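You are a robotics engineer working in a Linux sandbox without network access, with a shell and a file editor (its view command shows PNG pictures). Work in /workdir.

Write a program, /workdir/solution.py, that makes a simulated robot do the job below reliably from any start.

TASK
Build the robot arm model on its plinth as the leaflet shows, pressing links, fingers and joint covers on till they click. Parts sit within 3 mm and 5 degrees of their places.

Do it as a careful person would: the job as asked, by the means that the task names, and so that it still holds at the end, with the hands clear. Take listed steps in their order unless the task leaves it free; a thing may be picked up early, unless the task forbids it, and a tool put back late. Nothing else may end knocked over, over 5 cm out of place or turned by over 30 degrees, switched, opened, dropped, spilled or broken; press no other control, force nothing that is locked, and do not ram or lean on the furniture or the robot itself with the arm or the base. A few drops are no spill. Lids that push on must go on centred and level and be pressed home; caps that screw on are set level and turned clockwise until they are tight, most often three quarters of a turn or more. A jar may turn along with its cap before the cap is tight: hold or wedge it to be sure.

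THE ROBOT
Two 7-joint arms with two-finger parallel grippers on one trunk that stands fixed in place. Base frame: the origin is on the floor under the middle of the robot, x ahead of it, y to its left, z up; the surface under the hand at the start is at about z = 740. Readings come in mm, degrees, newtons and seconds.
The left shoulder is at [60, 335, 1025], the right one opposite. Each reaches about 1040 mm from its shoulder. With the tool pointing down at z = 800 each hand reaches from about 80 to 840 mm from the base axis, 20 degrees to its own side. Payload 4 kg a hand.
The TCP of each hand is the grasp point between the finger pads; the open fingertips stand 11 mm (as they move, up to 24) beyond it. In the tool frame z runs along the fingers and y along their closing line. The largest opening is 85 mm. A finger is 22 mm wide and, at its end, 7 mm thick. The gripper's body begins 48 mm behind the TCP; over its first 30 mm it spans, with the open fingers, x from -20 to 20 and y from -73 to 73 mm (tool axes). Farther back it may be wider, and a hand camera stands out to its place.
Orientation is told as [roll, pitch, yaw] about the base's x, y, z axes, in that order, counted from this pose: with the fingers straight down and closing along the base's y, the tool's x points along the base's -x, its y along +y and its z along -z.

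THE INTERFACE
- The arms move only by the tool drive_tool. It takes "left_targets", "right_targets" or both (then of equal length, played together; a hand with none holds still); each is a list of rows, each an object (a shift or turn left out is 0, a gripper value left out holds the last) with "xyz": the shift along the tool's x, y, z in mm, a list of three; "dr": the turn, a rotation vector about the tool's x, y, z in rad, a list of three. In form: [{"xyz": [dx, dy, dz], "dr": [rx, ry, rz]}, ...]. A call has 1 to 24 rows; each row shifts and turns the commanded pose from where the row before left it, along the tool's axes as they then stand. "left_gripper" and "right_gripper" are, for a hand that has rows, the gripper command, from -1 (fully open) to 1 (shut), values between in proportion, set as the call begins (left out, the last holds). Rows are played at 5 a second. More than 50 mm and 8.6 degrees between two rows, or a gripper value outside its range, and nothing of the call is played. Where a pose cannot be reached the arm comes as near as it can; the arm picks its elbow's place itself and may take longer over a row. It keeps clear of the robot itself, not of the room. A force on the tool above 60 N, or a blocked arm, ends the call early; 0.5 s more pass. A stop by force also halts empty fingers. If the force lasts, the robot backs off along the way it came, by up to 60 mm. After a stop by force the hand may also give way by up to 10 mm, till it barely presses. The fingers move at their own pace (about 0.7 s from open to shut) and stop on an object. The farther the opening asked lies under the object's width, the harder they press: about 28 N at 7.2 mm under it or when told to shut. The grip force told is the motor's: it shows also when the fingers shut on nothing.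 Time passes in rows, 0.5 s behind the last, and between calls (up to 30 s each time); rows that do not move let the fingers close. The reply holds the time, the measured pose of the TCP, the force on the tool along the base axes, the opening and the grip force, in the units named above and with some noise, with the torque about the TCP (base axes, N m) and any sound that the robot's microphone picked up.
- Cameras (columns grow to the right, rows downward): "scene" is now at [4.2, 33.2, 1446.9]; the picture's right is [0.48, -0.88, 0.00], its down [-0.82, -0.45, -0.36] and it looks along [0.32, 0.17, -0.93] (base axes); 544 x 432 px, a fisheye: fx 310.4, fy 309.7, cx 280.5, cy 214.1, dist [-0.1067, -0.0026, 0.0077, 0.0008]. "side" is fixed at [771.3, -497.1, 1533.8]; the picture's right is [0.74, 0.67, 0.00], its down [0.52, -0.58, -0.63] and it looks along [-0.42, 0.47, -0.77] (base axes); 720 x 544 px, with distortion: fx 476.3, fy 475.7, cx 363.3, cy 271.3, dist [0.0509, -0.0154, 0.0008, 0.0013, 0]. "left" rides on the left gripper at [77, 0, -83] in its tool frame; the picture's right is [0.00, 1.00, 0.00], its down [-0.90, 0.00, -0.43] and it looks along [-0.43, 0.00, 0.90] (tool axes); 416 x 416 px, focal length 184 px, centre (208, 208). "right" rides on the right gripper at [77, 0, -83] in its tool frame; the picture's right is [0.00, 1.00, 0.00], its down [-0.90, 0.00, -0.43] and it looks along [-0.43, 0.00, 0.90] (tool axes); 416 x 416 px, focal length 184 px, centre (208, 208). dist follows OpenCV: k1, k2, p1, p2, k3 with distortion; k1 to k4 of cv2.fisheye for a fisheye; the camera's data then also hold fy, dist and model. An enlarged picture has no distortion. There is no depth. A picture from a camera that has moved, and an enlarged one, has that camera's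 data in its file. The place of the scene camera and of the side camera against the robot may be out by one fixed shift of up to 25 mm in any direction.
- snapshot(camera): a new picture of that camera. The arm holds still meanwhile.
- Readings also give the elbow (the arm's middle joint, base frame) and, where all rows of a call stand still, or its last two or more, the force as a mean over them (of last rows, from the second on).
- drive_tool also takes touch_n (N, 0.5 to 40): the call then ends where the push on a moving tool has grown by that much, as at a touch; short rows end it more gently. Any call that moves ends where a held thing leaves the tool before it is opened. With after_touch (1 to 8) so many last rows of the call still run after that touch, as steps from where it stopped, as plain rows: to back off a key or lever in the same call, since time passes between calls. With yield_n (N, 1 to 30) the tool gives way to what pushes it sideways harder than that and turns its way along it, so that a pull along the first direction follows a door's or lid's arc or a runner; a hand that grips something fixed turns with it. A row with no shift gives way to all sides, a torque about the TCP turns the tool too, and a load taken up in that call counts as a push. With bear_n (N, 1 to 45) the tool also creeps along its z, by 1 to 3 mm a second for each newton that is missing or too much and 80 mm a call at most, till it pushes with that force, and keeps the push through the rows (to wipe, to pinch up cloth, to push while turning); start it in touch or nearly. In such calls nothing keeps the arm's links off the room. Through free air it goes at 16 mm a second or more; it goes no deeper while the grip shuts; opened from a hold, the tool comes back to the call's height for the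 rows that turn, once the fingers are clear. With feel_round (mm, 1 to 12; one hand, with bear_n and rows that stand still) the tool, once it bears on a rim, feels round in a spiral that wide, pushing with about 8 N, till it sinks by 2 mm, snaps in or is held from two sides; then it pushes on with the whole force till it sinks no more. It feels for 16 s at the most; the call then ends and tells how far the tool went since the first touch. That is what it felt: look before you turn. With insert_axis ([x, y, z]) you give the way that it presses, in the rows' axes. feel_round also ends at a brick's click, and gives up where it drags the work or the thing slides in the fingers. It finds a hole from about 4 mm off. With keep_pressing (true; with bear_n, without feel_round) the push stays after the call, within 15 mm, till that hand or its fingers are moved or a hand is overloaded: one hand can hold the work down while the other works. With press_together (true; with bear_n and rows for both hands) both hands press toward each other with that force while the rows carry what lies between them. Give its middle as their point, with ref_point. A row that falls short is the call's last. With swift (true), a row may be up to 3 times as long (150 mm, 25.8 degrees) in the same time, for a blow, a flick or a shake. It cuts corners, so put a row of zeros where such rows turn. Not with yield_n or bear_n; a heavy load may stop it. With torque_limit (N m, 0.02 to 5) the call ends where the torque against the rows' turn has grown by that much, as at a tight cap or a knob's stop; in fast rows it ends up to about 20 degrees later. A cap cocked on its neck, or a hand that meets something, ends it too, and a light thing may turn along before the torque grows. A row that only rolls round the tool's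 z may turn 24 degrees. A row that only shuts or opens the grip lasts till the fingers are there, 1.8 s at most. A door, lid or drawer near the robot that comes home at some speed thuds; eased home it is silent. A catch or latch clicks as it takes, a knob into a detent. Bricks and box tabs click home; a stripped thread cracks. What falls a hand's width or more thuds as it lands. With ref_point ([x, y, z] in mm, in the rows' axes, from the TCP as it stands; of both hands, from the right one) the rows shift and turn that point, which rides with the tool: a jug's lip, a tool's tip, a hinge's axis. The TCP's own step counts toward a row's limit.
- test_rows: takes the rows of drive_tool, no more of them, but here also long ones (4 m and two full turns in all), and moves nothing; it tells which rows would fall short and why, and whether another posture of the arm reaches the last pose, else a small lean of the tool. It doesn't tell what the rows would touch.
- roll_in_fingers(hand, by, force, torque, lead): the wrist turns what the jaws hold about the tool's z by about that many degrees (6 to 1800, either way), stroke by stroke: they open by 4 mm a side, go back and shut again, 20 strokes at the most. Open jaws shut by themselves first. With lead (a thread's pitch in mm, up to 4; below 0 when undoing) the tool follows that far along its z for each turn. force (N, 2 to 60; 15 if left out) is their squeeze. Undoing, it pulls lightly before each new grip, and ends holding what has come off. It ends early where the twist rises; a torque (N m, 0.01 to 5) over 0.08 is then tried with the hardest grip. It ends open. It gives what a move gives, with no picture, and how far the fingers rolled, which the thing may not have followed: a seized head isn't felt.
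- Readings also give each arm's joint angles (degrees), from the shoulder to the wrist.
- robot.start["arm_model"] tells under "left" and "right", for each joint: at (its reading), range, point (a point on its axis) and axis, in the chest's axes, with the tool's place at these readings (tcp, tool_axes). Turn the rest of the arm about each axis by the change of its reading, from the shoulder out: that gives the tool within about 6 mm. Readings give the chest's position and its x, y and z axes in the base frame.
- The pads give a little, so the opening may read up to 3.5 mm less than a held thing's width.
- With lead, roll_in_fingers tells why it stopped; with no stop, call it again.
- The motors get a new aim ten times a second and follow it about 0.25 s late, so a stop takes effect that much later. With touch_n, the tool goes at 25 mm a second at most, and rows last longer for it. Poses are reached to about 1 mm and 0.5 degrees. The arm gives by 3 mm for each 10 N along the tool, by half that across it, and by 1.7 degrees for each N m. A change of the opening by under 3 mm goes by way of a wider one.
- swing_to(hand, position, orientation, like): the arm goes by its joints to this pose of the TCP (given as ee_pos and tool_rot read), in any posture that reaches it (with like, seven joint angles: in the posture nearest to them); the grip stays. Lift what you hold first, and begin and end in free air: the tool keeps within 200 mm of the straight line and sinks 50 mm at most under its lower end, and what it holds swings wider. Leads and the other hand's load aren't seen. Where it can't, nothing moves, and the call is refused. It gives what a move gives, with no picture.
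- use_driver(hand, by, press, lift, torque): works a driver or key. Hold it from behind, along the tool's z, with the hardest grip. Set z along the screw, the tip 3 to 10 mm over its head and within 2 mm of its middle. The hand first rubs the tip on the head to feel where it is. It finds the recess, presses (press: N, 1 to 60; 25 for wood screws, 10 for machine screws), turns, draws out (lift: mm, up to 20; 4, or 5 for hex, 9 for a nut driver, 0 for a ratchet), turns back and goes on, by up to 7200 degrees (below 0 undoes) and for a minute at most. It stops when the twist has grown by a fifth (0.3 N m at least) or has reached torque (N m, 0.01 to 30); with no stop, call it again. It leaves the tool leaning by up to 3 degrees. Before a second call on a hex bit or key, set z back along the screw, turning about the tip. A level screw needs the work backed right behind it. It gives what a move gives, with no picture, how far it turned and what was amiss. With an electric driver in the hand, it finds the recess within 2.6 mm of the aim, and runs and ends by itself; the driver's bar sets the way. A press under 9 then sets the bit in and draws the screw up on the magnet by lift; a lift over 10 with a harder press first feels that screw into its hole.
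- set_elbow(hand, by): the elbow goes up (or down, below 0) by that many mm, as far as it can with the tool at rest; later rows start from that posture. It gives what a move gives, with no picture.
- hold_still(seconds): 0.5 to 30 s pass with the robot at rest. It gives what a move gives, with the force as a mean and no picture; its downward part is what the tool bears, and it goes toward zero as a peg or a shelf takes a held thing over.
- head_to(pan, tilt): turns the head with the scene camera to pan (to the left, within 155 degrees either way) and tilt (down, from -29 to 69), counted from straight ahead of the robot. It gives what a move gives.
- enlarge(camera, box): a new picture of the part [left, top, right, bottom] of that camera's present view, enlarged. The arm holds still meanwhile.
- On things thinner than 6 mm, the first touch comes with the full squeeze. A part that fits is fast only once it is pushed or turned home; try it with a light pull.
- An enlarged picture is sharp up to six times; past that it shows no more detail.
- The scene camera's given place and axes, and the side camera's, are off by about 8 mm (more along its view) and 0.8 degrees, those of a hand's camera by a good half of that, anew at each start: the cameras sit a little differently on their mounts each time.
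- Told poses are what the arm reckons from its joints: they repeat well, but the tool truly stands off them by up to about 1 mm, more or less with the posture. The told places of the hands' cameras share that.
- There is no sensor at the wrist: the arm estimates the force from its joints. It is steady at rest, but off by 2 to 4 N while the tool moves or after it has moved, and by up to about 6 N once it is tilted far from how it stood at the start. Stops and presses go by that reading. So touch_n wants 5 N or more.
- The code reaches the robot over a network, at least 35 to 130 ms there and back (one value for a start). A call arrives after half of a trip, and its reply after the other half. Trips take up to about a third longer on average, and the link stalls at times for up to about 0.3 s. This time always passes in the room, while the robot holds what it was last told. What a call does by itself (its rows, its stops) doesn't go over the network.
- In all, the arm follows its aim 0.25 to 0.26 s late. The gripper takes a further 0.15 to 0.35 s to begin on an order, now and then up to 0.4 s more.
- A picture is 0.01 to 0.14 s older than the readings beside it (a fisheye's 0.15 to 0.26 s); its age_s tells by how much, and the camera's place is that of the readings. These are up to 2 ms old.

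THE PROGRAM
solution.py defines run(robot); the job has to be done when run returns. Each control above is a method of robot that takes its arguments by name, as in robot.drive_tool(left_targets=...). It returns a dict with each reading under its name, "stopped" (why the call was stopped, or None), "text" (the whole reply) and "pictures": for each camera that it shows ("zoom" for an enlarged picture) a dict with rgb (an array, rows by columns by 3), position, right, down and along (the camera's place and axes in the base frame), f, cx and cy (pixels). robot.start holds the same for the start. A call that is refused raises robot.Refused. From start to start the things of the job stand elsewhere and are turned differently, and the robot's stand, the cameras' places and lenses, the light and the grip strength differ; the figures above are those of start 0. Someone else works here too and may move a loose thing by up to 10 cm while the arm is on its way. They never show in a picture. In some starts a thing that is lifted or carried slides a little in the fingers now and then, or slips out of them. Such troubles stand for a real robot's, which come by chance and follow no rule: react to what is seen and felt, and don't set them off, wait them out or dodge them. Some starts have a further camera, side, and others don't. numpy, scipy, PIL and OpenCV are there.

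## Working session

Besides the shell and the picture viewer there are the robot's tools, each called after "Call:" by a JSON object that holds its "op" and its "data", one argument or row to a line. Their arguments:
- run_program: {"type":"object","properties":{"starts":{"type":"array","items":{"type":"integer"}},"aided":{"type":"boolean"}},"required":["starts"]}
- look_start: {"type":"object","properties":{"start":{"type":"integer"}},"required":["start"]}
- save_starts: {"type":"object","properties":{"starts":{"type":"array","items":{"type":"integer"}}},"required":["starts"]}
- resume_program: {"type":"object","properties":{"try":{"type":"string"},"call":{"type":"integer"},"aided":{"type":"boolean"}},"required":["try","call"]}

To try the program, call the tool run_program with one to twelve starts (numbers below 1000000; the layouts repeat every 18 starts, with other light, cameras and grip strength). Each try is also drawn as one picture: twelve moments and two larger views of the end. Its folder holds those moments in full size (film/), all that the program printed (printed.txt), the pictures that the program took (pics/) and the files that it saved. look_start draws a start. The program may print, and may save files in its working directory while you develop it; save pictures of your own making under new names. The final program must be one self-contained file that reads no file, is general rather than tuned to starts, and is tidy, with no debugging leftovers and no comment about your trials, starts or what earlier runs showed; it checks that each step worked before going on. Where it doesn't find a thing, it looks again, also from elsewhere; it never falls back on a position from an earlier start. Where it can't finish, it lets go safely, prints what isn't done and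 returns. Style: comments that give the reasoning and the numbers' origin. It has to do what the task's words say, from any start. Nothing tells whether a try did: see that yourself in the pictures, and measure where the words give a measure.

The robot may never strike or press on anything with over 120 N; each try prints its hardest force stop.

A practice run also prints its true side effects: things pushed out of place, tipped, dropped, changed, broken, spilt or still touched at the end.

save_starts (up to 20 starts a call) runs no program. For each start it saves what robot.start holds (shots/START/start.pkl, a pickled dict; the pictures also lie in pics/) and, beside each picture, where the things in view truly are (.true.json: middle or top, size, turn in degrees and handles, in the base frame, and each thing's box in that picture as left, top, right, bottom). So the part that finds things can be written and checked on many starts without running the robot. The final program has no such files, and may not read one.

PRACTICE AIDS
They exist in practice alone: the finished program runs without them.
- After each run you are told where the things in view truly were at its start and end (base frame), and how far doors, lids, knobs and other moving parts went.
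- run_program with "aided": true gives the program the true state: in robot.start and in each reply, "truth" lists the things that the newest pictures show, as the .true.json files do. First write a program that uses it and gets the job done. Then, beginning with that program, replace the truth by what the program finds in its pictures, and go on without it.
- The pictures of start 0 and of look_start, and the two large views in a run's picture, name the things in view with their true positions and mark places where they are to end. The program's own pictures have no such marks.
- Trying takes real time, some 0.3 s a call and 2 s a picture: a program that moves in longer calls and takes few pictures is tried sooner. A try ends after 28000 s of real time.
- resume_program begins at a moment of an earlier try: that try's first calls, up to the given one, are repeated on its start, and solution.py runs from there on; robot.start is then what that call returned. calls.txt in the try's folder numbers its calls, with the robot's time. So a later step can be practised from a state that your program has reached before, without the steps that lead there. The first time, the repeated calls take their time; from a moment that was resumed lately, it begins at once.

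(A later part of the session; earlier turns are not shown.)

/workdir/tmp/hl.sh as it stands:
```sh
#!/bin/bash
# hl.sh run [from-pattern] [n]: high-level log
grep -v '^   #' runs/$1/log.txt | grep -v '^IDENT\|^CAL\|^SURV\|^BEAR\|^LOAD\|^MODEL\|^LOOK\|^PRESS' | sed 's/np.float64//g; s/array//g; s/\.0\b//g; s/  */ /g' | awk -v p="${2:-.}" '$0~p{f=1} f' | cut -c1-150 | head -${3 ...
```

```bash
cd /workdir && tmp/hl.sh 023_start12 "STEP gripper" 50; echo; grep -n "TROUBLE\|VERDICT\|CRASH" runs/023_start{3,25,29,18,19}/log.txt | cut -c1-170
```

```text
STEP gripper body
CARRY gripper body right Hold w 54 lean 20 20 tilt 0 0 [ 575.62 -309.66 746.38] -> [ 545. -175. 746.84]
TROUBLE 3 right arm: stopped in row 4 (right hand): the held thing left the tool; the commanded pose is now the measured one
STRAYS blue 0 [[573, -318]]
EXAMINE [ 573.46 -317.71 751.84] 4 ('gripper body', 0, ([ 579.83, -315.19, 746.9 ]), 'low', (0), 'TRUTH d [-0.2 -0.2 -0.1] yaw -4 tilt 0') 
STEP gripper body
TROUBLE 3 the gripper body cannot be picked up
STEP gripper body
TROUBLE 3 the gripper body cannot be picked up
STEP gripper body
TROUBLE 3 the gripper body cannot be picked up
STEP gripper body
TROUBLE 3 the gripper body cannot be picked up
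STEP gripper body
TROUBLE 3 the gripper body cannot be picked up
STEP gripper body
TROUBLE 3 the gripper body cannot be picked up
STEP gripper body
TROUBLE 3 the gripper body cannot be picked up
STEP gripper body
TROUBLE 3 the gripper body cannot be picked up
STEP gripper body
TROUBLE 3 the gripper body cannot be picked up
STEP gripper body
TROUBLE 3 the gripper body cannot be picked up
STEP gripper body
TROUBLE 3 the gripper body cannot be picked up
STEP gripper body
TROUBLE 3 the gripper body cannot be picked up
STEP gripper body
TROUBLE 3 the gripper body cannot be picked up
STEP gripper body
TROUBLE 3 the gripper body cannot be picked up
STEP gripper body
TROUBLE 3 the gripper body cannot be picked up
STEP gripper body
TROUBLE 3 the gripper body cannot be picked up
STEP gripper body
TROUBLE 3 the gripper body cannot be picked up
VERDICT [1.3, 0.8, 1.4]

runs/023_start3/log.txt:109:TROUBLE 0 the plinth is not where it was
runs/023_start3/log.txt:278:TROUBLE 3 left arm: stopped (left hand): the held thing left the tool; the commanded pose is now the measured one
runs/023_start3/log.txt:697:VERDICT [1.1, 1.3, 1.5, 0.8, 0.8, 0.9, 1.2, 1.7, 1.2]
runs/023_start25/log.txt:115:TROUBLE 0 left arm: stopped in row 2 (left hand): the held thing left the tool; the commanded pose is now the measured one
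runs/023_start25/log.txt:476:TROUBLE 5 left arm: stopped (left hand): the held thing left the tool; the commanded pose is now the measured one
runs/023_start25/log.txt:577:TROUBLE 6 left arm: stopped (left hand): the held thing left the tool; the commanded pose is now the measured one
runs/023_start25/log.txt:674:TROUBLE 7 the medium cover slipped out of the fingers
runs/023_start25/log.txt:795:VERDICT [2.8, 2.2, 2.1, 1.2, 1.0, 0.9, 1.3, 2.6, 2.0]
runs/023_start29/log.txt:99:TROUBLE 0 the fingers missed the plinth
runs/023_start29/log.txt:646:VERDICT [1.9, 0.7, 1.7, 1.3, 0.6, 0.6, 1.8, 1.4, 1.3]
runs/023_start18/log.txt:372:TROUBLE 5 left arm: stopped (left hand): the held thing left the tool; the commanded pose is now the measured one
runs/023_start18/log.txt:397:TROUBLE 5 right arm: stopped in row 3 (right hand): the held thing left the tool; the commanded pose is now the measured one
runs/023_start18/log.txt:404:TROUBLE 5 the finger slipped out of the fingers
runs/023_start18/log.txt:487:TROUBLE 5 the outer finger cannot be made out in the fingers
runs/023_start18/log.txt:521:TROUBLE 5 the outer finger cannot be made out in the fingers
runs/023_start18/log.txt:547:TROUBLE 5 left arm: stopped (left hand): the held thing left the tool; the commanded pose is now the measured one
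runs/023_start18/log.txt:605:TROUBLE 5 left arm: stopped (left hand): the held thing left the tool; the commanded pose is now the measured one
runs/023_start18/log.txt:712:TROUBLE 6 left arm: stopped (left hand): the held thing left the tool; the commanded pose is now the measured one
runs/023_start18/log.txt:755:TROUBLE 6 left arm: stopped (left hand): the held thing left the tool; the commanded pose is now the measured one
runs/023_start18/log.txt:791:TROUBLE 6 left arm: stopped (left hand): the held thing left the tool; the commanded pose is now the measured one
runs/023_start18/log.txt:827:TROUBLE 6 left arm: stopped (left hand): the held thing left the tool; the commanded pose is now the measured one
runs/023_start18/log.txt:920:TROUBLE 7 left arm: stopped (left hand): the held thing left the tool; the commanded pose is now the measured one
runs/023_start18/log.txt:957:TROUBLE 7 left arm: stopped (left hand): the held thing left the tool; the commanded pose is now the measured one
runs/023_start18/log.txt:1069:TROUBLE 7 left arm: stopped (left hand): the held thing left the tool; the commanded pose is now the measured one
runs/023_start18/log.txt:1212:TROUBLE 9 no free way for the left arm
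runs/023_start18/log.txt:1215:TROUBLE 9 no free way for the left arm
runs/023_start18/log.txt:1218:TROUBLE 9 no free way for the left arm
runs/023_start18/log.txt:1232:VERDICT [1.9, 1.6, 0.7, 1.4, 1.3, 33.9, 1.3, 1.2, 1.9]
runs/023_start19/log.txt:287:TROUBLE 4 the fingers missed the finger
runs/023_start19/log.txt:547:TROUBLE 7 the medium cover is not in its place
runs/023_start19/log.txt:777:VERDICT [1.3, 0.5, 1.2, 0.8, 0.6, 0.8, 1.0, 1.2, 0.8]
```

```bash
cd /workdir && tmp/hl.sh 023_start18 "STEP outer" 140
```

```text
STEP outer finger
CARRY finger right Hold w 18 lean 20 20 tilt 0 0 [ 691.73 -245.11 745.81] -> [ 570. -175. 746.02]
ROUTE 5 [(692, -249, 792, 383), (649, -232, 792, 429), (607, -215, 792, 399), (564, -199, 791, 356), (522, -182, 791, 314), (570, -175, 791, 362)]
ROUTE 6 [(569, -177, 793, 362), (320, 2, 793, 114), (344, 104, 793, 141), (351, 100, 810, 147), (360, 90, 828, 156), (375, 78, 849, 171), (397, 69, 87
TROUBLE 5 left arm: stopped (left hand): the held thing left the tool; the commanded pose is now the measured one
STRAYS orange 0 [[560, -162], [499, 30]]
EXAMINE [ 559.8 -161.99 752.02] 4 ('finger', 90, ([ 561.09, -165.97, 747.46]), 'low', (0), 'TRUTH d [0.1 1. 0.5] yaw -81 tilt 90') 
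CARRY finger right Grip w 53 lean 37 29 tilt 90 25 [ 561.09 -165.97 747.46] -> [ 569.37 -171.68 748.97]
TROUBLE 5 right arm: stopped in row 3 (right hand): the held thing left the tool; the commanded pose is now the measured one
ROUTE 4 [(527, -179, 811, 319), (532, -182, 805, 324), (535, -182, 799, 327), (538, -178, 795, 330), (544, -172, 794, 337)]
TROUBLE 5 the finger slipped out of the fingers
STRAYS orange 0 [[565, -168], [499, 30]]
EXAMINE [ 564.88 -168.2 752.02] 4 ('finger', 88, ([ 566.08, -172.04, 747.12]), 'low', (0), 'TRUTH d [0.1 1. 0.1] yaw -81 tilt 90') 
CARRY finger right Grip w 53 lean 41 23 tilt 88 25 [ 566.08 -172.04 747.12] -> [ 568.78 -171.85 748.97]
ROUTE 4 [(566, -172, 793, 359), (568, -178, 791, 361), (567, -181, 790, 360), (566, -178, 790, 358), (569, -172, 794, 361)]
EXAMINE [ 569.12 -171.4 752.02] 4 ('finger', 1, ([ 570.15, -173.99, 746.09]), 'low', (0), 'TRUTH d [1.1 1. 0.1] yaw -69 tilt 0') 
STEP outer finger
CARRY finger right Hold w 18 lean 0 0 tilt 0 0 [ 570.14 -173.93 746.02] -> [ 570. -150. 746.02]
ROUTE 1 [(571, -174, 790, 363), (570, -150, 791, 363)]
ROUTE 6 [(570, -151, 792, 362), (325, -0, 792, 120), (351, 103, 792, 147), (355, 99, 808, 151), (362, 89, 826, 158), (376, 77, 848, 172), (397, 69, 87
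TROUBLE 5 the outer finger cannot be made out in the fingers
ROUTE 4 [(500, 130, 872, 278), (491, 141, 847, 268), (489, 154, 825, 254), (491, 167, 807, 242), (495, 175, 791, 234)]
STEP outer finger
ROUTE 4 [(495, 178, 791, 231), (465, 152, 807, 256), (437, 123, 826, 234), (415, 94, 848, 211), (397, 69, 873, 193)]
TROUBLE 5 the outer finger cannot be made out in the fingers
ROUTE 4 [(500, 130, 871, 279), (491, 140, 846, 268), (489, 154, 825, 254), (491, 167, 807, 242), (495, 175, 791, 234)]
STEP outer finger
ROUTE 4 [(496, 175, 792, 234), (465, 150, 807, 258), (437, 122, 826, 234), (415, 93, 849, 211), (397, 69, 873, 193)]
TROUBLE 5 left arm: stopped (left hand): the held thing left the tool; the commanded pose is now the measured one
STRAYS orange 0 [[499, 30], [424, 45]]
EXAMINE [423.8 44.85 752.02] 4 ('finger', 1, ([425.23, 47.74, 746.21]), 'low', (0), 'TRUTH d [ 0.2 -0.3 0.2] yaw -158 tilt 0') 
STEP outer finger
CARRY finger right Hold w 25 lean 48 48 tilt 0 0 [425.1 47.68 746.02] -> [345. 50. 746.02]
ROUTE 1 [(426, 47, 790, 222), (345, 50, 791, 141)]
CARRY finger left Hold w 18 lean 0 0 tilt 0 0 [339.58 49.72 746.02] -> [345. 50. 746.02]
ROUTE 1 [(339, 50, 792, 135), (345, 50, 791, 141)]
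TROUBLE 5 left arm: stopped (left hand): the held thing left the tool; the commanded pose is now the measured one
STRAYS orange 0 [[499, 29], [359, 29]]
EXAMINE [359.48 29.1 752.02] 4 ('finger', 1, ([359.07, 32.06, 746.14]), 'low', (0), 'TRUTH d [0.1 0.1 0.1] yaw -131 tilt 0') 
STEP outer finger
CARRY finger left Hold w 53 lean 0 0 tilt 0 0 [359.01 32.01 746.02] -> [345. 25. 746.02]
ROUTE 2 [(359, 33, 792, 154), (346, 90, 791, 142), (345, 25, 791, 140)]
ROUTE 8 [(345, 24, 792, 140), (349, 44, 792, 144), (352, 63, 792, 148), (355, 80, 792, 151), (358, 97, 792, 154), (361, 95, 806, 157), (366, 86, 825, 
HOME outer finger 1
STEP small cover
ROUTE 10 [(481, -234, 791, 272), (318, -13, 791, 112), (345, 90, 791, 141), (390, 105, 791, 186), (434, 121, 791, 231), (479, 136, 791, 272), (523, 15
TROUBLE 6 left arm: stopped (left hand): the held thing left the tool; the commanded pose is now the measured one
STRAYS grey 0 [[888, 275], [480, 103], [233, -698]]
EXAMINE [480.43 102.82 752.02] 4 ('small cover', 1, ([485.48, 103.21, 745.82]), 'low', (0), 'TRUTH d [ 0.5 0.2 -0.2] yaw 29 tilt 0') 
STEP small cover
ROUTE 6 [(486, 105, 791, 282), (523, 192, 791, 217), (605, 130, 791, 280), (549, 113, 822, 296), (498, 96, 857, 295), (452, 81, 892, 248), (408, 70, 9
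TROUBLE 6 left arm: stopped (left hand): the held thing left the tool; the commanded pose is now the measured one
STRAYS grey 0 [[917, -573], [888, 275], [562, 69], [233, -698]]
EXAMINE [562.22 68.82 752.02] 4 ('small cover', 90, ([563.84, 66.91, 753.04]), 'low', (0), 'TRUTH d [-0.2 -0.1 0. ] yaw 122 tilt 90') 
CARRY small cover left Grip w 26 lean 29 59 tilt 90 25 [563.84 66.91 753.04] -> [573.54 125.12 750.35]
ROUTE 10 [(564, 67, 798, 342), (528, 181, 797, 228), (494, 154, 796, 255), (460, 123, 797, 256), (424, 91, 798, 220), (386, 58, 798, 182), (426, 74, 8
TROUBLE 6 left arm: stopped (left hand): the held thing left the tool; the commanded pose is now the measured one
STRAYS grey 0 [[952, -595], [895, -254], [887, 274], [591, 92], [233, -698]]
EXAMINE [591.13 91.52 752.02] 4 ('small cover', 1, ([597.91, 90.28, 745.68]), 'low', (0), 'TRUTH d [-0.1 0.3 -0.3] yaw -167 tilt 0') 
STEP small cover
ROUTE 5 [(598, 90, 790, 319), (625, 165, 790, 245), (565, 139, 821, 271), (509, 113, 856, 296), (457, 90, 891, 253), (408, 70, 926, 204)]
TROUBLE 6 left arm: stopped (left hand): the held thing left the tool; the commanded pose is now the measured one
STRAYS grey 0 [[915, -569], [888, 274], [614, 157], [232, -697]]
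EXAMINE [613.52 156.54 752.02] 4 ('small cover', 0, ([621.93, 155.36, 745.57]), 'low', (0), 'TRUTH d [-0.1 -0.6 -0.4] yaw -36 tilt 0') 
STEP small cover
ROUTE 5 [(622, 156, 791, 254), (625, 165, 791, 246), (565, 138, 822, 271), (509, 113, 857, 296), (457, 90, 892, 253), (408, 70, 926, 204)]
HOME small cover 1
STEP medium cover
ROUTE 13 [(458, -121, 792, 251), (346, -115, 792, 139), (346, -64, 792, 140), (347, -13, 792, 141), (347, 39, 792, 142), (347, 90, 792, 143), (391, 11
TROUBLE 7 left arm: stopped (left hand): the held thing left the tool; the commanded pose is now the measured one
STRAYS grey 0 [[915, -572], [889, 275], [895, -255], [324, 2], [233, -698]]
EXAMINE [324.17 1.58 752.02] 4 ('medium cover', 179, ([325.78, 3.4 , 745.73]), 'low', (0), 'TRUTH d [ 0.8 -0.6 0.7] yaw 163 tilt 180') 
CARRY medium cover left Grip w 32 lean 59 44 tilt 179 76 [325.78 3.4 745.73] -> [345.79 42.45 756.71]
ROUTE 7 [(326, 4, 791, 121), (355, 32, 862, 151), (372, 62, 930, 168), (387, 100, 987, 183), (413, 145, 1041, 210), (412, -2, 1041, 207), (311, 3, 797
TROUBLE 7 left arm: stopped (left hand): the held thing left the tool; the commanded pose is now the measured one
STRAYS grey 0 [[913, -571], [889, 275], [394, 100], [233, -698]]
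EXAMINE [394.14 99.77 752.02] 4 ('medium cover', 180, ([397.91, 101.17, 745.62]), 'low', (0), 'TRUTH d [-0.1 -0.8 0.6] yaw -18 tilt 180') 
CARRY medium cover left Grip w 32 lean 60 44 tilt 180 76 [397.91 101.17 745.62] -> [378.65 93.86 756.71]
ROUTE 1 [(398, 102, 791, 194), (379, 94, 802, 175)]
EXAMINE [378.45 93.98 752.02] 4 ('medium cover', 89, ([374.94, 91.67, 756.04]), 'low', (0), 'TRUTH d [-0.1 -0.3 0. ] yaw 111 tilt 90') 
CARRY medium cover left Grip w 32 lean 48 17 tilt 89 25 [374.94 91.67 756.04] -> [366.42 98.66 751.47]
ROUTE 2 [(376, 92, 802, 172), (376, 92, 852, 172), (366, 99, 796, 163)]
EXAMINE [365.87 98.9 752.02] 4 ('medium cover', 0, ([367.43, 99.01, 745.61]), 'low', (0), 'TRUTH d [ 0.4 -1. -0.4] yaw 82 tilt 0') 
STEP medium cover
ROUTE 5 [(368, 99, 791, 164), (524, 192, 791, 217), (515, 157, 815, 251), (510, 122, 844, 287), (509, 87, 874, 305), (513, 56, 905, 308)]
TROUBLE 7 left arm: stopped (left hand): the held thing left the tool; the commanded pose is now the measured one
STRAYS grey 0 [[914, -571], [898, -357], [887, 275], [479, 177], [233, -698]]
EXAMINE [479.49 176.75 752.02] 4 ('medium cover', 1, ([497.06, 183.73, 745.77]), 'low', (0), 'TRUTH d [ 0.1 -0.3 -0.2] yaw -39 tilt 0') 
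STEP medium cover
ROUTE 5 [(497, 184, 791, 225), (597, 102, 791, 307), (593, 77, 817, 333), (592, 50, 846, 360), (594, 23, 878, 387), (601, -0, 910, 395)]
HOME medium cover 1
STEP large cover
ROUTE 8 [(251, -321, 790, 41), (312, -213, 790, 104), (374, -105, 790, 167), (435, 2, 790, 230), (496, 110, 791, 293), (510, 85, 796, 306), (524, 58, 
HOME large cover 1
TROUBLE 9 no free way for the left arm
TROUBLE 9 no free way for the left arm
TROUBLE 9 no free way for the left arm
VERDICT [1.9, 1.6, 0.7, 1.4, 1.3, 33.9, 1.3, 1.2, 1.9]
```

```bash
cd /workdir && cat tmp/tr.py; python3 tmp/tr.py 023_start18 "model plinth" | tail; python3 tmp/tr.py 023_start18 "gripper finger" | tail -20
```

```text
import sys,pickle,numpy as np
# tr.py run name : how a thing's true place changes
last=None
with open('runs/%s/rec.pkl'%sys.argv[1],'rb') as f:
    k=-1
    while True:
        try: c,a,r=pickle.load(f)
        except EOFError: break
        if isinstance(r,str): continue
        k+=1
        for t in r.get('truth') or []:
            if t['name']==sys.argv[2]:
                v=np.r_[t['centre'],t.get('yaw',0)]
                if last is None or np.abs((v-last+180)%360-180).max()>2.5: print(k,round(r['time']),v,t.get('tilt'),'after',lk if last is not None else '')
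                last=v; lk=k
0 0 [476.   7. 753. -89.] 0 after 
128 225 [ 520.  -10.  754. -180.] 1 after 127
1123 1974 [596. -64. 753. 169.] 0 after 1122
0 0 [ 690. -250.  746.  -21.] 0 after 
0 0 [ 346. -299.  746.  -86.] 0 after 0
1 2 [ 690. -250.  746.  -21.] 0 after 0
1 2 [ 346. -299.  746.  -86.] 0 after 1
2 4 [ 690. -250.  746.  -21.] 0 after 1
2 4 [ 346. -299.  746.  -86.] 0 after 2
3 7 [ 690. -250.  746.  -21.] 0 after 2
3 7 [ 346. -299.  746.  -86.] 0 after 3
4 8 [ 690. -250.  746.  -21.] 0 after 3
4 8 [ 346. -299.  746.  -86.] 0 after 4
5 9 [ 690. -250.  746.  -21.] 0 after 4
5 9 [ 346. -299.  746.  -86.] 0 after 5Traceback (most recent call last):
  File "/workdir/tmp/tr.py", line 14, in <module>
    if last is None or np.abs((v-last+180)%360-180).max()>2.5: print(k,round(r['time']),v,t.get('tilt'),'after',lk if last is not None else '')
                                                                             ~^^^^^^^^
KeyError: 'time'
```

```bash
cd /workdir && awk '/STEP large cover/{f=1} f' runs/023_start18/log.txt | cut -c1-260 | sed 's/np.float64//g; s/array//g' | head -90
```

```text
STEP large cover
   #1285 2278.8 swing r 0  [543.9, -281.8, 983.1] [11.6, 38.9, -79.9] F [-1.6, 0.4, -3.1] w 0.0 24.6 q [-46, 39, -46, 90, -15, 60, 111]  
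   #1286 2280.8 swing r 0  [410.2, -464.9, 1060.6] [0.0, 0.2, -89.9] F [1.6, -0.6, 1.2] w 0.0 25.0 q [-55, 14, -43, 92, 9, 78, 102]  
   #1287 2285.3 swing l 0  [575.1, 72.7, 957.2] [43.5, 26.4, 123.3] F [0.1, -2.6, -0.1] w 40.8 0.0 q [-11, 62, -44, 54, -10, 87, 50]  
   #1288 2289.6 swing l 0  [560.0, 199.9, 1059.6] [0.0, -0.1, 168.0] F [0.4, 0.7, 1.1] w 40.8 0.1 q [-8, 35, -45, 64, 24, 89, -20]  
   #1289 2292.0 swing l 0  [483.8, 69.7, 1004.4] [2.9, -3.3, -166.7] F [0.5, 0.9, 1.0] w 40.8 0.0 q [10, 31, -32, 77, 12, 76, -54]  
   #1290 2294.6 swing l 0  [407.4, -61.1, 948.0] [1.4, -6.1, -140.6] F [0.8, 0.5, 1.7] w 40.8 0.0 q [33, 35, -20, 80, 6, 66, -91]  
   #1291 2297.1 swing l 0  [331.7, -190.8, 891.5] [-0.3, -6.7, -114.6] F [1.9, -0.3, 1.5] w 40.8 0.0 q [56, 43, -6, 73, -2, 61, -125]  
   #1292 2299.5 swing l 0  [256.1, -321.8, 835.8] [0.2, -8.0, -90.0] F [2.3, -0.3, 0.8] w 40.8 0.1 q [75, 56, 6, 57, -8, 60, -158]  
   #1293 2300.6 drive l 1 {'left_gripper': -0.27} [256.2, -321.6, 835.6] [0.2, -8.0, -90.0] F [1.9, -0.3, 0.5] w 54.0 0.0 q [75, 56, 6, 57, -8, 60, -158]  
LOOK large cover 22 [ 250.3  -321.26  745.52] 0.0 moved 6.2 TRUTH d [ 0.3 -0.3 -0.5] yaw 21.0 tilt 0
   #1295 2302.2 drive l 4  [250.6, -319.2, 781.1] [0.2, -8.0, -90.0] F [1.7, -0.1, -0.1] w 54.0 0.0 q [75, 59, 6, 60, -9, 53, -157]  
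   #1296 2303.5 drive l 2 {'touch_n': 9} [250.6, -319.4, 765.6] [0.2, -8.0, -90.0] F [-0.2, -0.4, 0.6] w 54.0 0.0 q [75, 60, 6, 61, -9, 52, -157]  
   #1297 2304.9 drive l 1 {'left_gripper': 1.0} [250.6, -319.3, 766.4] [0.2, -8.0, -90.0] F [0.4, -0.6, 0.5] w 37.9 30.8 q [75, 60, 6, 61, -9, 52, -157]  
   #1298 2306.2 drive l 4  [250.7, -319.2, 810.9] [0.2, -8.0, -90.1] F [1.6, -1.0, 0.1] w 37.9 30.9 q [75, 57, 7, 59, -9, 57, -158]  
ROUTE 8 [(251.0, -321.0, 790.0, 41), (312.0, -213.0, 790.0, 104), (374.0, -105.0, 790.0, 167), (435.0, 2.0, 790.0, 230), (496.0, 110.0, 791.0, 293), (510.0, 85.0, 796.0, 306), (524.0, 58.0, 804.0, 320), (542.0, 32.0, 814.0, 337), (563.0, 7.0, 826.0, 358)]
   #1299 2309.2 swing l 0  [312.0, -211.1, 811.3] [2.7, -7.2, -111.4] F [0.5, -1.8, 0.8] w 37.9 31.2 q [67, 48, 7, 80, -12, 46, -123]  
   #1300 2311.8 swing l 0  [373.6, -103.2, 811.6] [4.8, -5.7, -132.8] F [-1.7, -0.8, 1.8] w 37.9 30.7 q [55, 42, 7, 93, -15, 41, -87]  
   #1301 2314.4 swing l 0  [434.0, 5.0, 811.8] [7.0, -3.7, -154.2] F [2.0, -0.4, 1.1] w 37.9 30.8 q [41, 38, 6, 100, -17, 38, -49]  
   #1302 2317.0 swing l 0  [494.9, 112.8, 811.1] [7.8, -0.6, -175.0] F [1.1, 1.1, 0.2] w 37.9 31.2 q [26, 38, 6, 101, -17, 40, -13]  
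   #1303 2319.5 swing l 0  [513.4, 91.5, 814.9] [21.7, -4.0, 154.1] F [-0.9, 0.6, -0.9] w 37.9 30.8 q [11, 47, -8, 85, -18, 57, 20]  
   #1304 2321.9 swing l 0  [531.5, 70.4, 819.0] [39.6, 12.7, 131.2] F [0.9, -2.0, -1.7] w 37.9 30.4 q [-1, 59, -20, 73, -22, 68, 53]  
   #1305 2324.4 swing l 0  [549.5, 48.9, 823.0] [47.9, 46.1, 122.4] F [0.3, -1.2, 0.4] w 37.9 31.0 q [-12, 72, -33, 69, -28, 70, 89]  
   #1306 2327.4 swing l 0  [567.6, 27.6, 826.9] [-6.6, 84.1, 72.1] F [0.0, -2.5, -0.6] w 37.9 30.5 q [-22, 86, -46, 73, -36, 63, 133]  
   #1307 2328.3 drive l 2  [567.6, 27.7, 827.1] [-6.8, 84.0, 71.9] F [0.6, -2.2, -0.7] w 37.9 31.1 q [-22, 86, -46, 73, -36, 63, 133]  
LOAD large cover 0.96 [-0.4  -0.29 -0.15] [-0.03 -0.37 -0.08] TRUTH d [ 0.8  0.3 -0.6] yaw 168.0 tilt 92
   #1311 2330.5 drive l 7  [689.8, -1.8, 832.2] [-16.3, 82.5, 63.8] F [-18.9, 1.4, 12.1] w 37.9 30.7 q [-8, 93, -45, 35, -35, 79, 118]  
LOAD large cover 1.0 [-0.33  0.18  0.54] [ 0.01 -0.18 -0.07] TRUTH d [ 0.3  0.3 -1.4] yaw 170.0 tilt 91
MODEL 4 0.77 [596.96 -64.18 738.42] [2.09 0.39] 168.86 TRUTH d [-33.1   7.2  -0.9] yaw 169.0 tilt 92
   #1315 2333.5 swing r 0  [533.2, -293.4, 939.5] [11.8, 41.0, -77.6] F [-3.6, -0.7, -0.3] w 0.0 24.8 q [-47, 44, -45, 93, -15, 58, 117]  
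   #1316 2335.5 swing r 0  [596.2, -155.2, 817.7] [1.2, 67.9, -99.9] F [-3.9, 1.4, -0.5] w 0.0 25.4 q [-39, 74, -45, 94, -42, 38, 135]  
   #1317 2337.9 drive r 5  [601.1, -131.2, 817.1] [1.3, 67.8, -99.8] F [-3.7, -0.1, -1.6] w 0.0 24.8 q [-37, 74, -46, 94, -42, 35, 135]  
   #1318 2339.0 drive r 3  [602.3, -130.3, 817.2] [1.3, 67.8, -99.8] F [-3.7, -0.2, -1.8] w 0.0 25.2 q [-36, 74, -46, 94, -42, 36, 135]  
   #1319 2340.2 drive r 3  [601.5, -131.4, 816.7] [1.3, 67.8, -99.8] F [-3.1, 0.7, -2.0] w 0.0 24.8 q [-37, 74, -46, 94, -42, 36, 135]  
   #1320 2341.6 drive r 4  [602.7, -126.5, 816.8] [1.3, 67.8, -99.8] F [-3.6, 1.1, -2.9] w 0.0 24.9 q [-36, 74, -47, 94, -43, 35, 135]  
   #1321 2342.9 drive l 3  [625.1, -14.0, 817.8] [-6.1, 84.7, 72.5] F [2.3, -2.8, -0.4] w 37.9 30.6 q [-13, 91, -47, 54, -36, 69, 126]  
   #1322 2344.2 drive l 4  [622.0, -28.9, 818.3] [-6.3, 84.7, 72.3] F [2.5, -1.4, 0.9] w 37.9 30.8 q [-12, 91, -47, 55, -36, 68, 126]  
   #1323 2345.4 drive l 3  [622.1, -28.8, 818.2] [-6.2, 84.7, 72.4] F [2.5, -1.5, 1.0] w 37.9 31.2 q [-12, 91, -47, 55, -36, 68, 126]  
   #1324 2346.6 drive l 3  [621.1, -28.7, 817.5] [-6.3, 84.7, 72.3] F [2.3, -2.5, 0.8] w 37.9 31.2 q [-12, 91, -47, 55, -36, 68, 126]  
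   #1325 2347.7 drive l 3  [621.7, -28.3, 817.6] [-6.1, 84.7, 72.5] F [2.1, -2.6, 0.6] w 37.9 30.5 q [-12, 91, -47, 55, -36, 68, 126]  
   #1326 2348.9 drive l 3  [621.6, -29.0, 818.1] [-4.9, 84.4, 73.9] F [2.0, -2.9, 0.4] w 37.9 30.2 q [-12, 91, -47, 56, -36, 67, 126]  
   #1327 2350.6 drive l 6  [621.0, -34.8, 818.1] [-4.8, 84.4, 74.1] F [2.1, -1.7, 0.8] w 37.9 30.6 q [-12, 91, -47, 56, -36, 66, 126]  
PRESS -3.5 short 3.9 push 1.2 [] side [-0.51 -0.46 -3.85]
   #1328 2352.0 drive l 4  [620.0, -37.8, 818.3] [-4.9, 84.4, 74.0] F [2.3, -1.9, 0.1] w 37.9 31.1 q [-12, 91, -48, 56, -36, 66, 126]  
PRESS -1.0 short 0.7 push 1.0 [] side [-0.01 -0.07 -0.74]
   #1329 2353.2 drive l 3  [620.1, -38.7, 818.1] [-5.0, 84.4, 73.9] F [2.0, -0.9, 0.3] w 37.9 30.2 q [-12, 91, -48, 56, -36, 66, 126]  
PRESS 0.5 short -0.1 push 2.0 [] side [-0.13 -0.35  0.14]
   #1330 2354.3 drive l 3  [619.8, -39.8, 818.7] [-4.6, 84.4, 74.2] F [0.9, -0.2, 0.1] w 37.9 30.6 q [-11, 91, -48, 56, -36, 66, 126]  ['heard: snap']
PRESS 2.0 short -1.3 push 2.4 ['snap'] side [ 0.57 -0.27  1.21]
   #1331 2355.3 drive l 2  [619.5, -39.3, 818.5] [-5.8, 84.5, 73.1] F [2.5, -4.7, -2.3] w 37.9 30.8 q [-12, 91, -48, 56, -37, 66, 126]  
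   #1332 2356.4 drive l 1 {'left_gripper': -0.11} [619.6, -38.1, 818.6] [-5.8, 84.5, 73.1] F [2.5, -4.0, -0.9] w 47.2 0.0 q [-12, 91, -48, 56, -36, 66, 126]  
   #1333 2357.6 drive l 3  [623.4, -18.3, 819.6] [-5.6, 84.5, 73.3] F [2.9, -3.9, -0.6] w 47.2 0.0 q [-13, 91, -47, 56, -36, 68, 126]  
   #1334 2358.7 drive r 3  [598.5, -151.7, 816.5] [1.1, 67.9, -100.5] F [-4.0, 2.4, -1.9] w 0.0 24.9 q [-39, 74, -46, 94, -42, 37, 135]  
   #1335 2360.1 drive l 4  [633.8, 30.2, 825.3] [-5.9, 84.5, 73.0] F [1.5, -2.7, 0.2] w 47.2 0.0 q [-17, 90, -46, 53, -34, 73, 125]  
MODEL 1 0.61 [598.24 -65.09 738.18] [1.94 0.92] 169.13 TRUTH d [-33.3   5.9  -1.7] yaw 169.0 tilt 92
HOME large cover 1.0
TROUBLE 9 no free way for the left arm
   #1338 2364.6 drive l 2 {'touch_n': 15} [645.2, 89.3, 830.5] [-5.8, 84.5, 73.2] F [0.8, -3.7, -1.0] w 47.2 0.1 q [-20, 91, -45, 49, -32, 80, 123]  
   #1339 2367.6 drive r 2 {'touch_n': 15} [586.7, -206.1, 839.5] [1.2, 67.9, -100.4] F [-3.8, 2.9, -2.1] w 0.0 24.8 q [-44, 70, -44, 95, -38, 44, 132]  
TROUBLE 9 no free way for the left arm
   #1340 2371.7 drive l 2 {'touch_n': 15} [655.6, 147.2, 836.2] [-5.3, 84.5, 73.6] F [-0.2, -0.8, -0.8] w 47.2 0.1 q [-23, 91, -44, 42, -31, 88, 121]  
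   #1341 2374.8 drive r 2 {'touch_n': 15} [576.5, -260.7, 861.9] [1.2, 67.9, -100.3] F [-1.9, 1.6, -1.8] w 0.0 24.5 q [-49, 66, -42, 93, -37, 52, 131]  
TROUBLE 9 no free way for the left arm
   #1342 2379.1 drive l 2 {'touch_n': 15} [667.5, 206.2, 841.9] [-5.7, 84.5, 73.3] F [1.3, -3.0, 1.0] w 47.2 0.1 q [-24, 94, -44, 31, -30, 98, 117]  
   #1343 2382.0 drive r 2 {'touch_n': 15} [565.0, -315.5, 884.3] [1.3, 67.8, -100.2] F [-4.0, 3.2, -2.2] w 0.0 24.9 q [-54, 64, -40, 90, -34, 60, 129]  
   #1344 2384.6 swing l 0  [583.3, 334.1, 995.3] [-2.3, 46.4, 78.1] F [2.5, -2.5, -0.4] w 47.2 0.1 q [-41, 54, -44, 62, -10, 88, 109]  
   #1345 2387.2 swing l 0  [409.4, 465.5, 1059.5] [-0.2, 0.1, 90.1] F [2.1, -1.2, 0.6] w 47.2 0.0 q [-55, 13, -42, 93, 9, 78, 102]  
   #1346 2389.1 swing r 0  [489.5, -376.8, 962.4] [4.0, 37.6, -86.3] F [-0.8, 0.7, -2.2] w 0.0 24.8 q [-56, 39, -43, 91, -12, 69, 115]  
   #1347 2390.9 swing r 0  [411.0, -465.4, 1059.8] [0.2, -0.1, -90.0] F [0.6, -1.2, -0.7] w 0.0 25.0 q [-55, 13, -42, 92, 9, 78, 101]  
   #1354 2398.9 swing r 0  [574.9, -312.2, 1058.4] [7.8, 0.3, -153.6] F [3.0, -2.8, 0.4] w 0.0 25.3 q [-17, 32, -43, 70, 29, 85, 3]  
   #1355 2404.6 swing r 0  [623.5, -40.2, 1008.7] [0.0, 16.6, 135.0] F [2.1, -4.1, 1.3] w 0.0 25.1 q [20, 51, -43, 47, 48, 93, -95]  
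   #1356 2406.3 drive r 1 {'right_gripper': -1.0} [623.5, -39.8, 1008.8] [0.0, 16.6, 134.6] F [2.0, -3.4, 1.1] w 85.2 0.0 q [21, 51, -43, 46, 48, 93, -95]  
   #1358 2409.8 swing r 0  [683.7, 1.9, 1008.2] [0.0, 16.6, 179.9] F [1.0, -2.0, -0.4] w 85.2 0.1 q [20, 54, -42, 40, 44, 82, -46]  
   #1359 2410.5 drive r 1 {'right_gripper': -1.0} [683.7, 1.7, 1008.4] [0.0, 16.6, 179.8] F [0.7, -2.0, -0.6] w 85.2 0.0 q [20, 53, -42, 40, 44, 82, -46]  
   #1361 2415.2 swing r 0  [615.8, -303.3, 1064.6] [7.9, 4.9, -131.4] F [3.1, -1.1, 0.1] w 85.2 0.0 q [-18, 33, -42, 66, 26, 80, 28]  
   #1362 2419.7 swing r 0  [409.6, -464.7, 1060.2] [0.1, -0.1, -90.0] F [1.8, -1.9, 0.2] w 85.2 0.0 q [-57, 14, -45, 93, 10, 78, 101]  
VERDICT [1.9, 1.6, 0.7, 1.4, 1.3, 33.9, 1.3, 1.2, 1.9]
```

View /workdir/runs/023_start18/film.png

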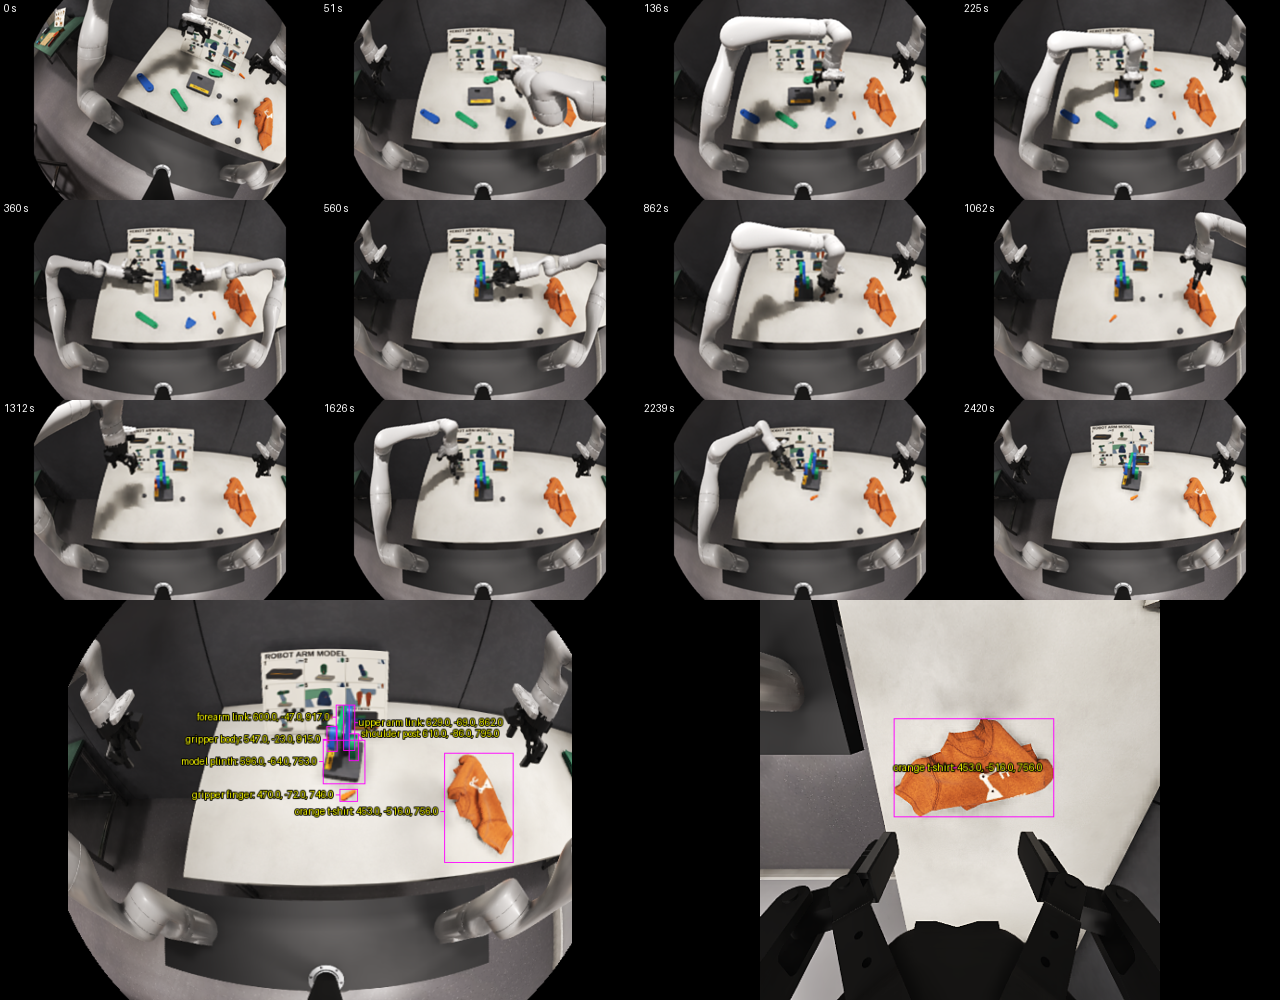

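```bash
cd /workdir && grep -n "#10[7-9][0-9] \|#11[0-2][0-9] \|^[A-Z]" runs/023_start18/log.txt | awk -F: '$1>915 && $1<1010' | cut -d: -f2- | cut -c1-330 | sed 's/np.float64//g; s/array//g; s/\.0\b//g'
```

```text
TROUBLE 7 left arm: stopped (left hand): the held thing left the tool; the commanded pose is now the measured one
STRAYS grey 0 [[915, -572], [889, 275], [895, -255], [324, 2], [233, -698]]
IDENT [(0.87, 'mediu', 179), (0.67, 'mediu', 1), (0.12, 'mediu', 150), (0.12, 'mediu', 141), (0.11, 'mediu', 156)]
EXAMINE [324.17   1.58 752.02] 4 ('medium cover', 179, ([325.78,   3.4 , 745.73]), 'low', (0), 'TRUTH d [ 0.8 -0.6  0.7] yaw 163 tilt 180') 
CARRY medium cover left Grip w 32 lean 59 44 tilt 179 76 [325.78   3.4  745.73] -> [345.79  42.45 756.71]
ROUTE 7 [(326, 4, 791, 121), (355, 32, 862, 151), (372, 62, 930, 168), (387, 100, 987, 183), (413, 145, 1041, 210), (412, -2, 1041, 207), (311, 3, 797, 106), (346, 42, 802, 141)]
TROUBLE 7 left arm: stopped (left hand): the held thing left the tool; the commanded pose is now the measured one
   #1070 1864.8 drive r 1 {'right_gripper': -1} [296, -1.6, 1008.9] [0.1, 16.5, -0.1] F [0.6, -1.3, 0] w 84.8 0.2 q [16, 30, -46, 86, 7, 81, 118]  
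   #1072 1867.5 swing r 0  [434.1, -218.4, 1034.4] [-1.3, 8.3, -45.1] F [0.2, -0.5, -1.1] w 84.8 0.1 q [-20, 22, -45, 89, 8, 80, 110]  
   #1073 1869.8 swing r 0  [409.9, -465.6, 1059.9] [0, -0.1, -90.1] F [1.6, -0.3, -0.6] w 84.8 0.1 q [-55, 13, -42, 92, 9, 78, 102]  
   #1074 1872.8 swing l 0  [480.2, 193.2, 1017] [0.2, 17.5, 0] F [-1.9, -2.6, 0.5] w 85.2 0.1 q [-8, 39, -45, 69, 17, 96, 146]  
   #1075 1873.6 drive l 1 {'left_gripper': -1} [480.3, 193, 1017.7] [0.1, 17.4, 0.1] F [-1.8, -2.7, 0.2] w 85.2 0.1 q [-8, 39, -45, 69, 17, 96, 146]  
   #1077 1876.8 swing l 0  [409.8, 465.3, 1060.1] [-0.2, 0.2, 89.9] F [1.6, -1.4, -0.2] w 85.2 0.1 q [-55, 13, -42, 93, 9, 78, 102]  
   #1078 1879.8 swing r 0  [485.8, -191.2, 1008.9] [-0.1, 16.7, -0.2] F [0.5, -1.3, -0.1] w 84.8 0.1 q [-8, 40, -46, 70, 18, 95, 145]  
   #1079 1880.6 drive r 1 {'right_gripper': -1} [485.8, -191.2, 1009] [-0.1, 16.7, -0.2] F [0.7, -1.4, 0.1] w 84.8 0.1 q [-8, 40, -46, 70, 18, 95, 145]  
   #1081 1883.7 swing r 0  [410.2, -464.6, 1060] [-0.2, 0, -89.9] F [0.7, -0.8, -1.4] w 84.8 0.1 q [-55, 14, -43, 92, 10, 78, 101]  
   #1082 1886.9 swing l 0  [289.7, 192.6, 1017.3] [0, 17.2, 0.2] F [-1.1, -0.3, 1.1] w 85.2 0.2 q [-15, 13, -46, 104, 0, 81, 148]  
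   #1083 1887.7 drive l 1 {'left_gripper': -1} [290, 192.8, 1017.4] [0, 17.3, 0.3] F [-1.4, -0.6, 0.9] w 85.2 0 q [-15, 13, -46, 104, 0, 81, 148]  
   #1085 1891 swing l 0  [410.2, 465, 1059.9] [0.1, 0, 89.9] F [1.8, -2.5, 0.3] w 85.2 0.1 q [-54, 13, -41, 92, 9, 78, 102]  
   #1086 1894.1 swing r 0  [296, -191.3, 1009.6] [0, 16.7, -0.1] F [1.4, -2.3, 1.2] w 84.8 0.1 q [-14, 14, -45, 105, 1, 80, 148]  
   #1087 1894.9 drive r 1 {'right_gripper': -1} [296.3, -191.5, 1009.6] [0, 16.7, -0.2] F [1.3, -2, 1] w 84.8 0 q [-14, 14, -45, 105, 1, 80, 148]  
   #1089 1900.6 swing r 0  [514.7, -98.3, 1029.1] [1.6, 0.4, -84.1] F [1, -2.3, -0.6] w 84.8 0.1 q [3, 34, -44, 73, 23, 81, 51]  
   #1090 1906.3 swing r 0  [683.9, 1.5, 1008.6] [0, 16.6, 179.9] F [1.3, -1.1, 0.5] w 84.8 0.1 q [20, 53, -40, 40, 43, 82, -45]  
   #1091 1907 drive r 1 {'right_gripper': -1} [683.9, 1.3, 1009] [0, 16.6, 179.9] F [1.4, -1, 0.5] w 84.8 0.1 q [20, 53, -40, 40, 43, 82, -45]  
   #1093 1911.7 swing r 0  [616.8, -303.6, 1064.7] [7.9, 5.2, -131.8] F [0.7, 0.1, -0.4] w 84.8 0 q [-18, 33, -41, 66, 25, 79, 28]  
   #1094 1916.1 swing r 0  [409.9, -464.9, 1060.1] [0, -0.2, -90.2] F [1.7, -0.5, 0.2] w 84.8 0.1 q [-56, 14, -44, 92, 10, 78, 101]  
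STRAYS grey 0 [[913, -571], [889, 275], [394, 100], [233, -698]]
   #1101 1927.9 swing l 0  [397.6, 228.8, 888.9] [-0.1, -26.3, -90.2] F [3.6, -2.2, 0.8] w 85.2 0.2 q [-39, 28, -44, 121, -12, 38, -81]  
   #1102 1928.7 drive l 1 {'left_gripper': -1} [397.6, 228.8, 889] [-0.1, -26.3, -90.2] F [3.7, -2.3, 0.8] w 85.2 0 q [-39, 28, -44, 121, -12, 38, -81]  
   #1104 1931.7 swing l 0  [507.3, 161.3, 888.9] [0, -26.4, -150.1] F [-0.2, -2.1, -0.1] w 85.2 0 q [-10, 53, -42, 72, 12, 81, -57]  
   #1105 1932.5 drive l 1 {'left_gripper': -1} [507.1, 161.5, 889.3] [0, -26.3, -150] F [0.3, -2.2, 0] w 85.2 0.1 q [-10, 53, -42, 72, 12, 81, -57]  
   #1107 1935.4 swing l 0  [420.3, 150.4, 1060.3] [-0.2, 0.1, 158.8] F [1.4, -2.2, 0.5] w 85.2 0 q [-7, 18, -46, 88, 14, 80, -19]  
   #1108 1938.3 swing l 0  [326.5, -11, 889] [0, -26.8, 59.9] F [0, 0.9, 1.8] w 85.2 0.1 q [41, 46, -44, 90, 46, 84, 21]  
   #1109 1939.1 drive l 1 {'left_gripper': -1} [326.8, -10.8, 889.4] [0, -26.7, 60] F [-0.3, 0.4, 2] w 85.2 0 q [41, 45, -44, 90, 46, 84, 21]  
   #1111 1943.9 swing l 0  [339.9, 102.5, 880.3] [-0.1, -9.6, 0.1] F [2.4, -0.7, 3.6] w 85.2 0.2 q [10, 24, -45, 122, 38, 41, 99]  
   #1112 1944.6 drive l 1 {'left_gripper': -1} [339.8, 102.4, 880.1] [0, -9.6, 0.1] F [2.3, -0.6, 3.3] w 85.2 0 q [10, 24, -45, 122, 38, 41, 99]  
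IDENT [(0.83, 'mediu', 180), (0.63, 'mediu', 0), (0.16, 'mediu', 147), (0.13, 'mediu', 146), (0.12, 'mediu', 152)]
EXAMINE [394.14  99.77 752.02] 4 ('medium cover', 180, ([397.91, 101.17, 745.62]), 'low', (0), 'TRUTH d [-0.1 -0.8  0.6] yaw -18 tilt 180') 
CARRY medium cover left Grip w 32 lean 60 44 tilt 180 76 [397.91 101.17 745.62] -> [378.65  93.86 756.71]
   #1114 1951 swing l 0  [368.5, 113.6, 859.7] [2.6, 4.9, 11.2] F [1, -1.2, 2.4] w 85.2 0.1 q [3, 36, -45, 109, 28, 53, 107]  
   #1115 1952.4 swing l 0  [397.9, 123.5, 839] [4.6, 21.9, 21.5] F [-1.9, -0.9, 0.9] w 85.2 0.1 q [-4, 49, -45, 94, 19, 66, 114]  
   #1116 1953.9 swing l 0  [427.5, 133.5, 819.1] [4.6, 40.6, 30.2] F [-2, -2.3, 1.4] w 85.2 0 q [-11, 64, -46, 79, 11, 79, 121]  
   #1117 1955.2 swing l 0  [457.2, 143.6, 798] [-0.7, 59.8, 34.9] F [-1.3, -1.1, 0.7] w 85.2 0 q [-16, 78, -46, 65, 2, 90, 128]  
   #1118 1956.6 drive l 1 {'left_gripper': -0.13} [456.9, 143.5, 798.3] [-0.6, 59.8, 34.9] F [-0.9, -1.6, 0.1] w 48.4 0.1 q [-16, 78, -46, 65, 2, 90, 128]  
   #1119 1957.8 drive l 3  [432.3, 126.6, 781.3] [-0.6, 59.8, 34.9] F [-2.5, -2.1, -0.1] w 48.4 0.1 q [-16, 78, -46, 71, 2, 83, 128]  
   #1120 1960 drive l 2 {'touch_n': 9} [407.6, 108.2, 763.6] [-0.6, 59.8, 34.9] F [-2.6, -0.7, 0] w 48.4 0 q [-16, 79, -46, 76, 2, 77, 128]  
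   #1121 1961.8 drive l 1 {'left_gripper': 1} [407.7, 108.3, 763.7] [-0.6, 59.8, 34.9] F [-2.5, -1, 0.1] w 31.9 30.9 q [-16, 79, -46, 76, 2, 77, 128]  
   #1122 1963.2 drive l 4  [407.9, 108.7, 808.8] [-0.6, 59.8, 34.9] F [-2.4, -1.7, -0.5] w 31.9 31.3 q [-16, 74, -47, 78, 0, 80, 125]  
```

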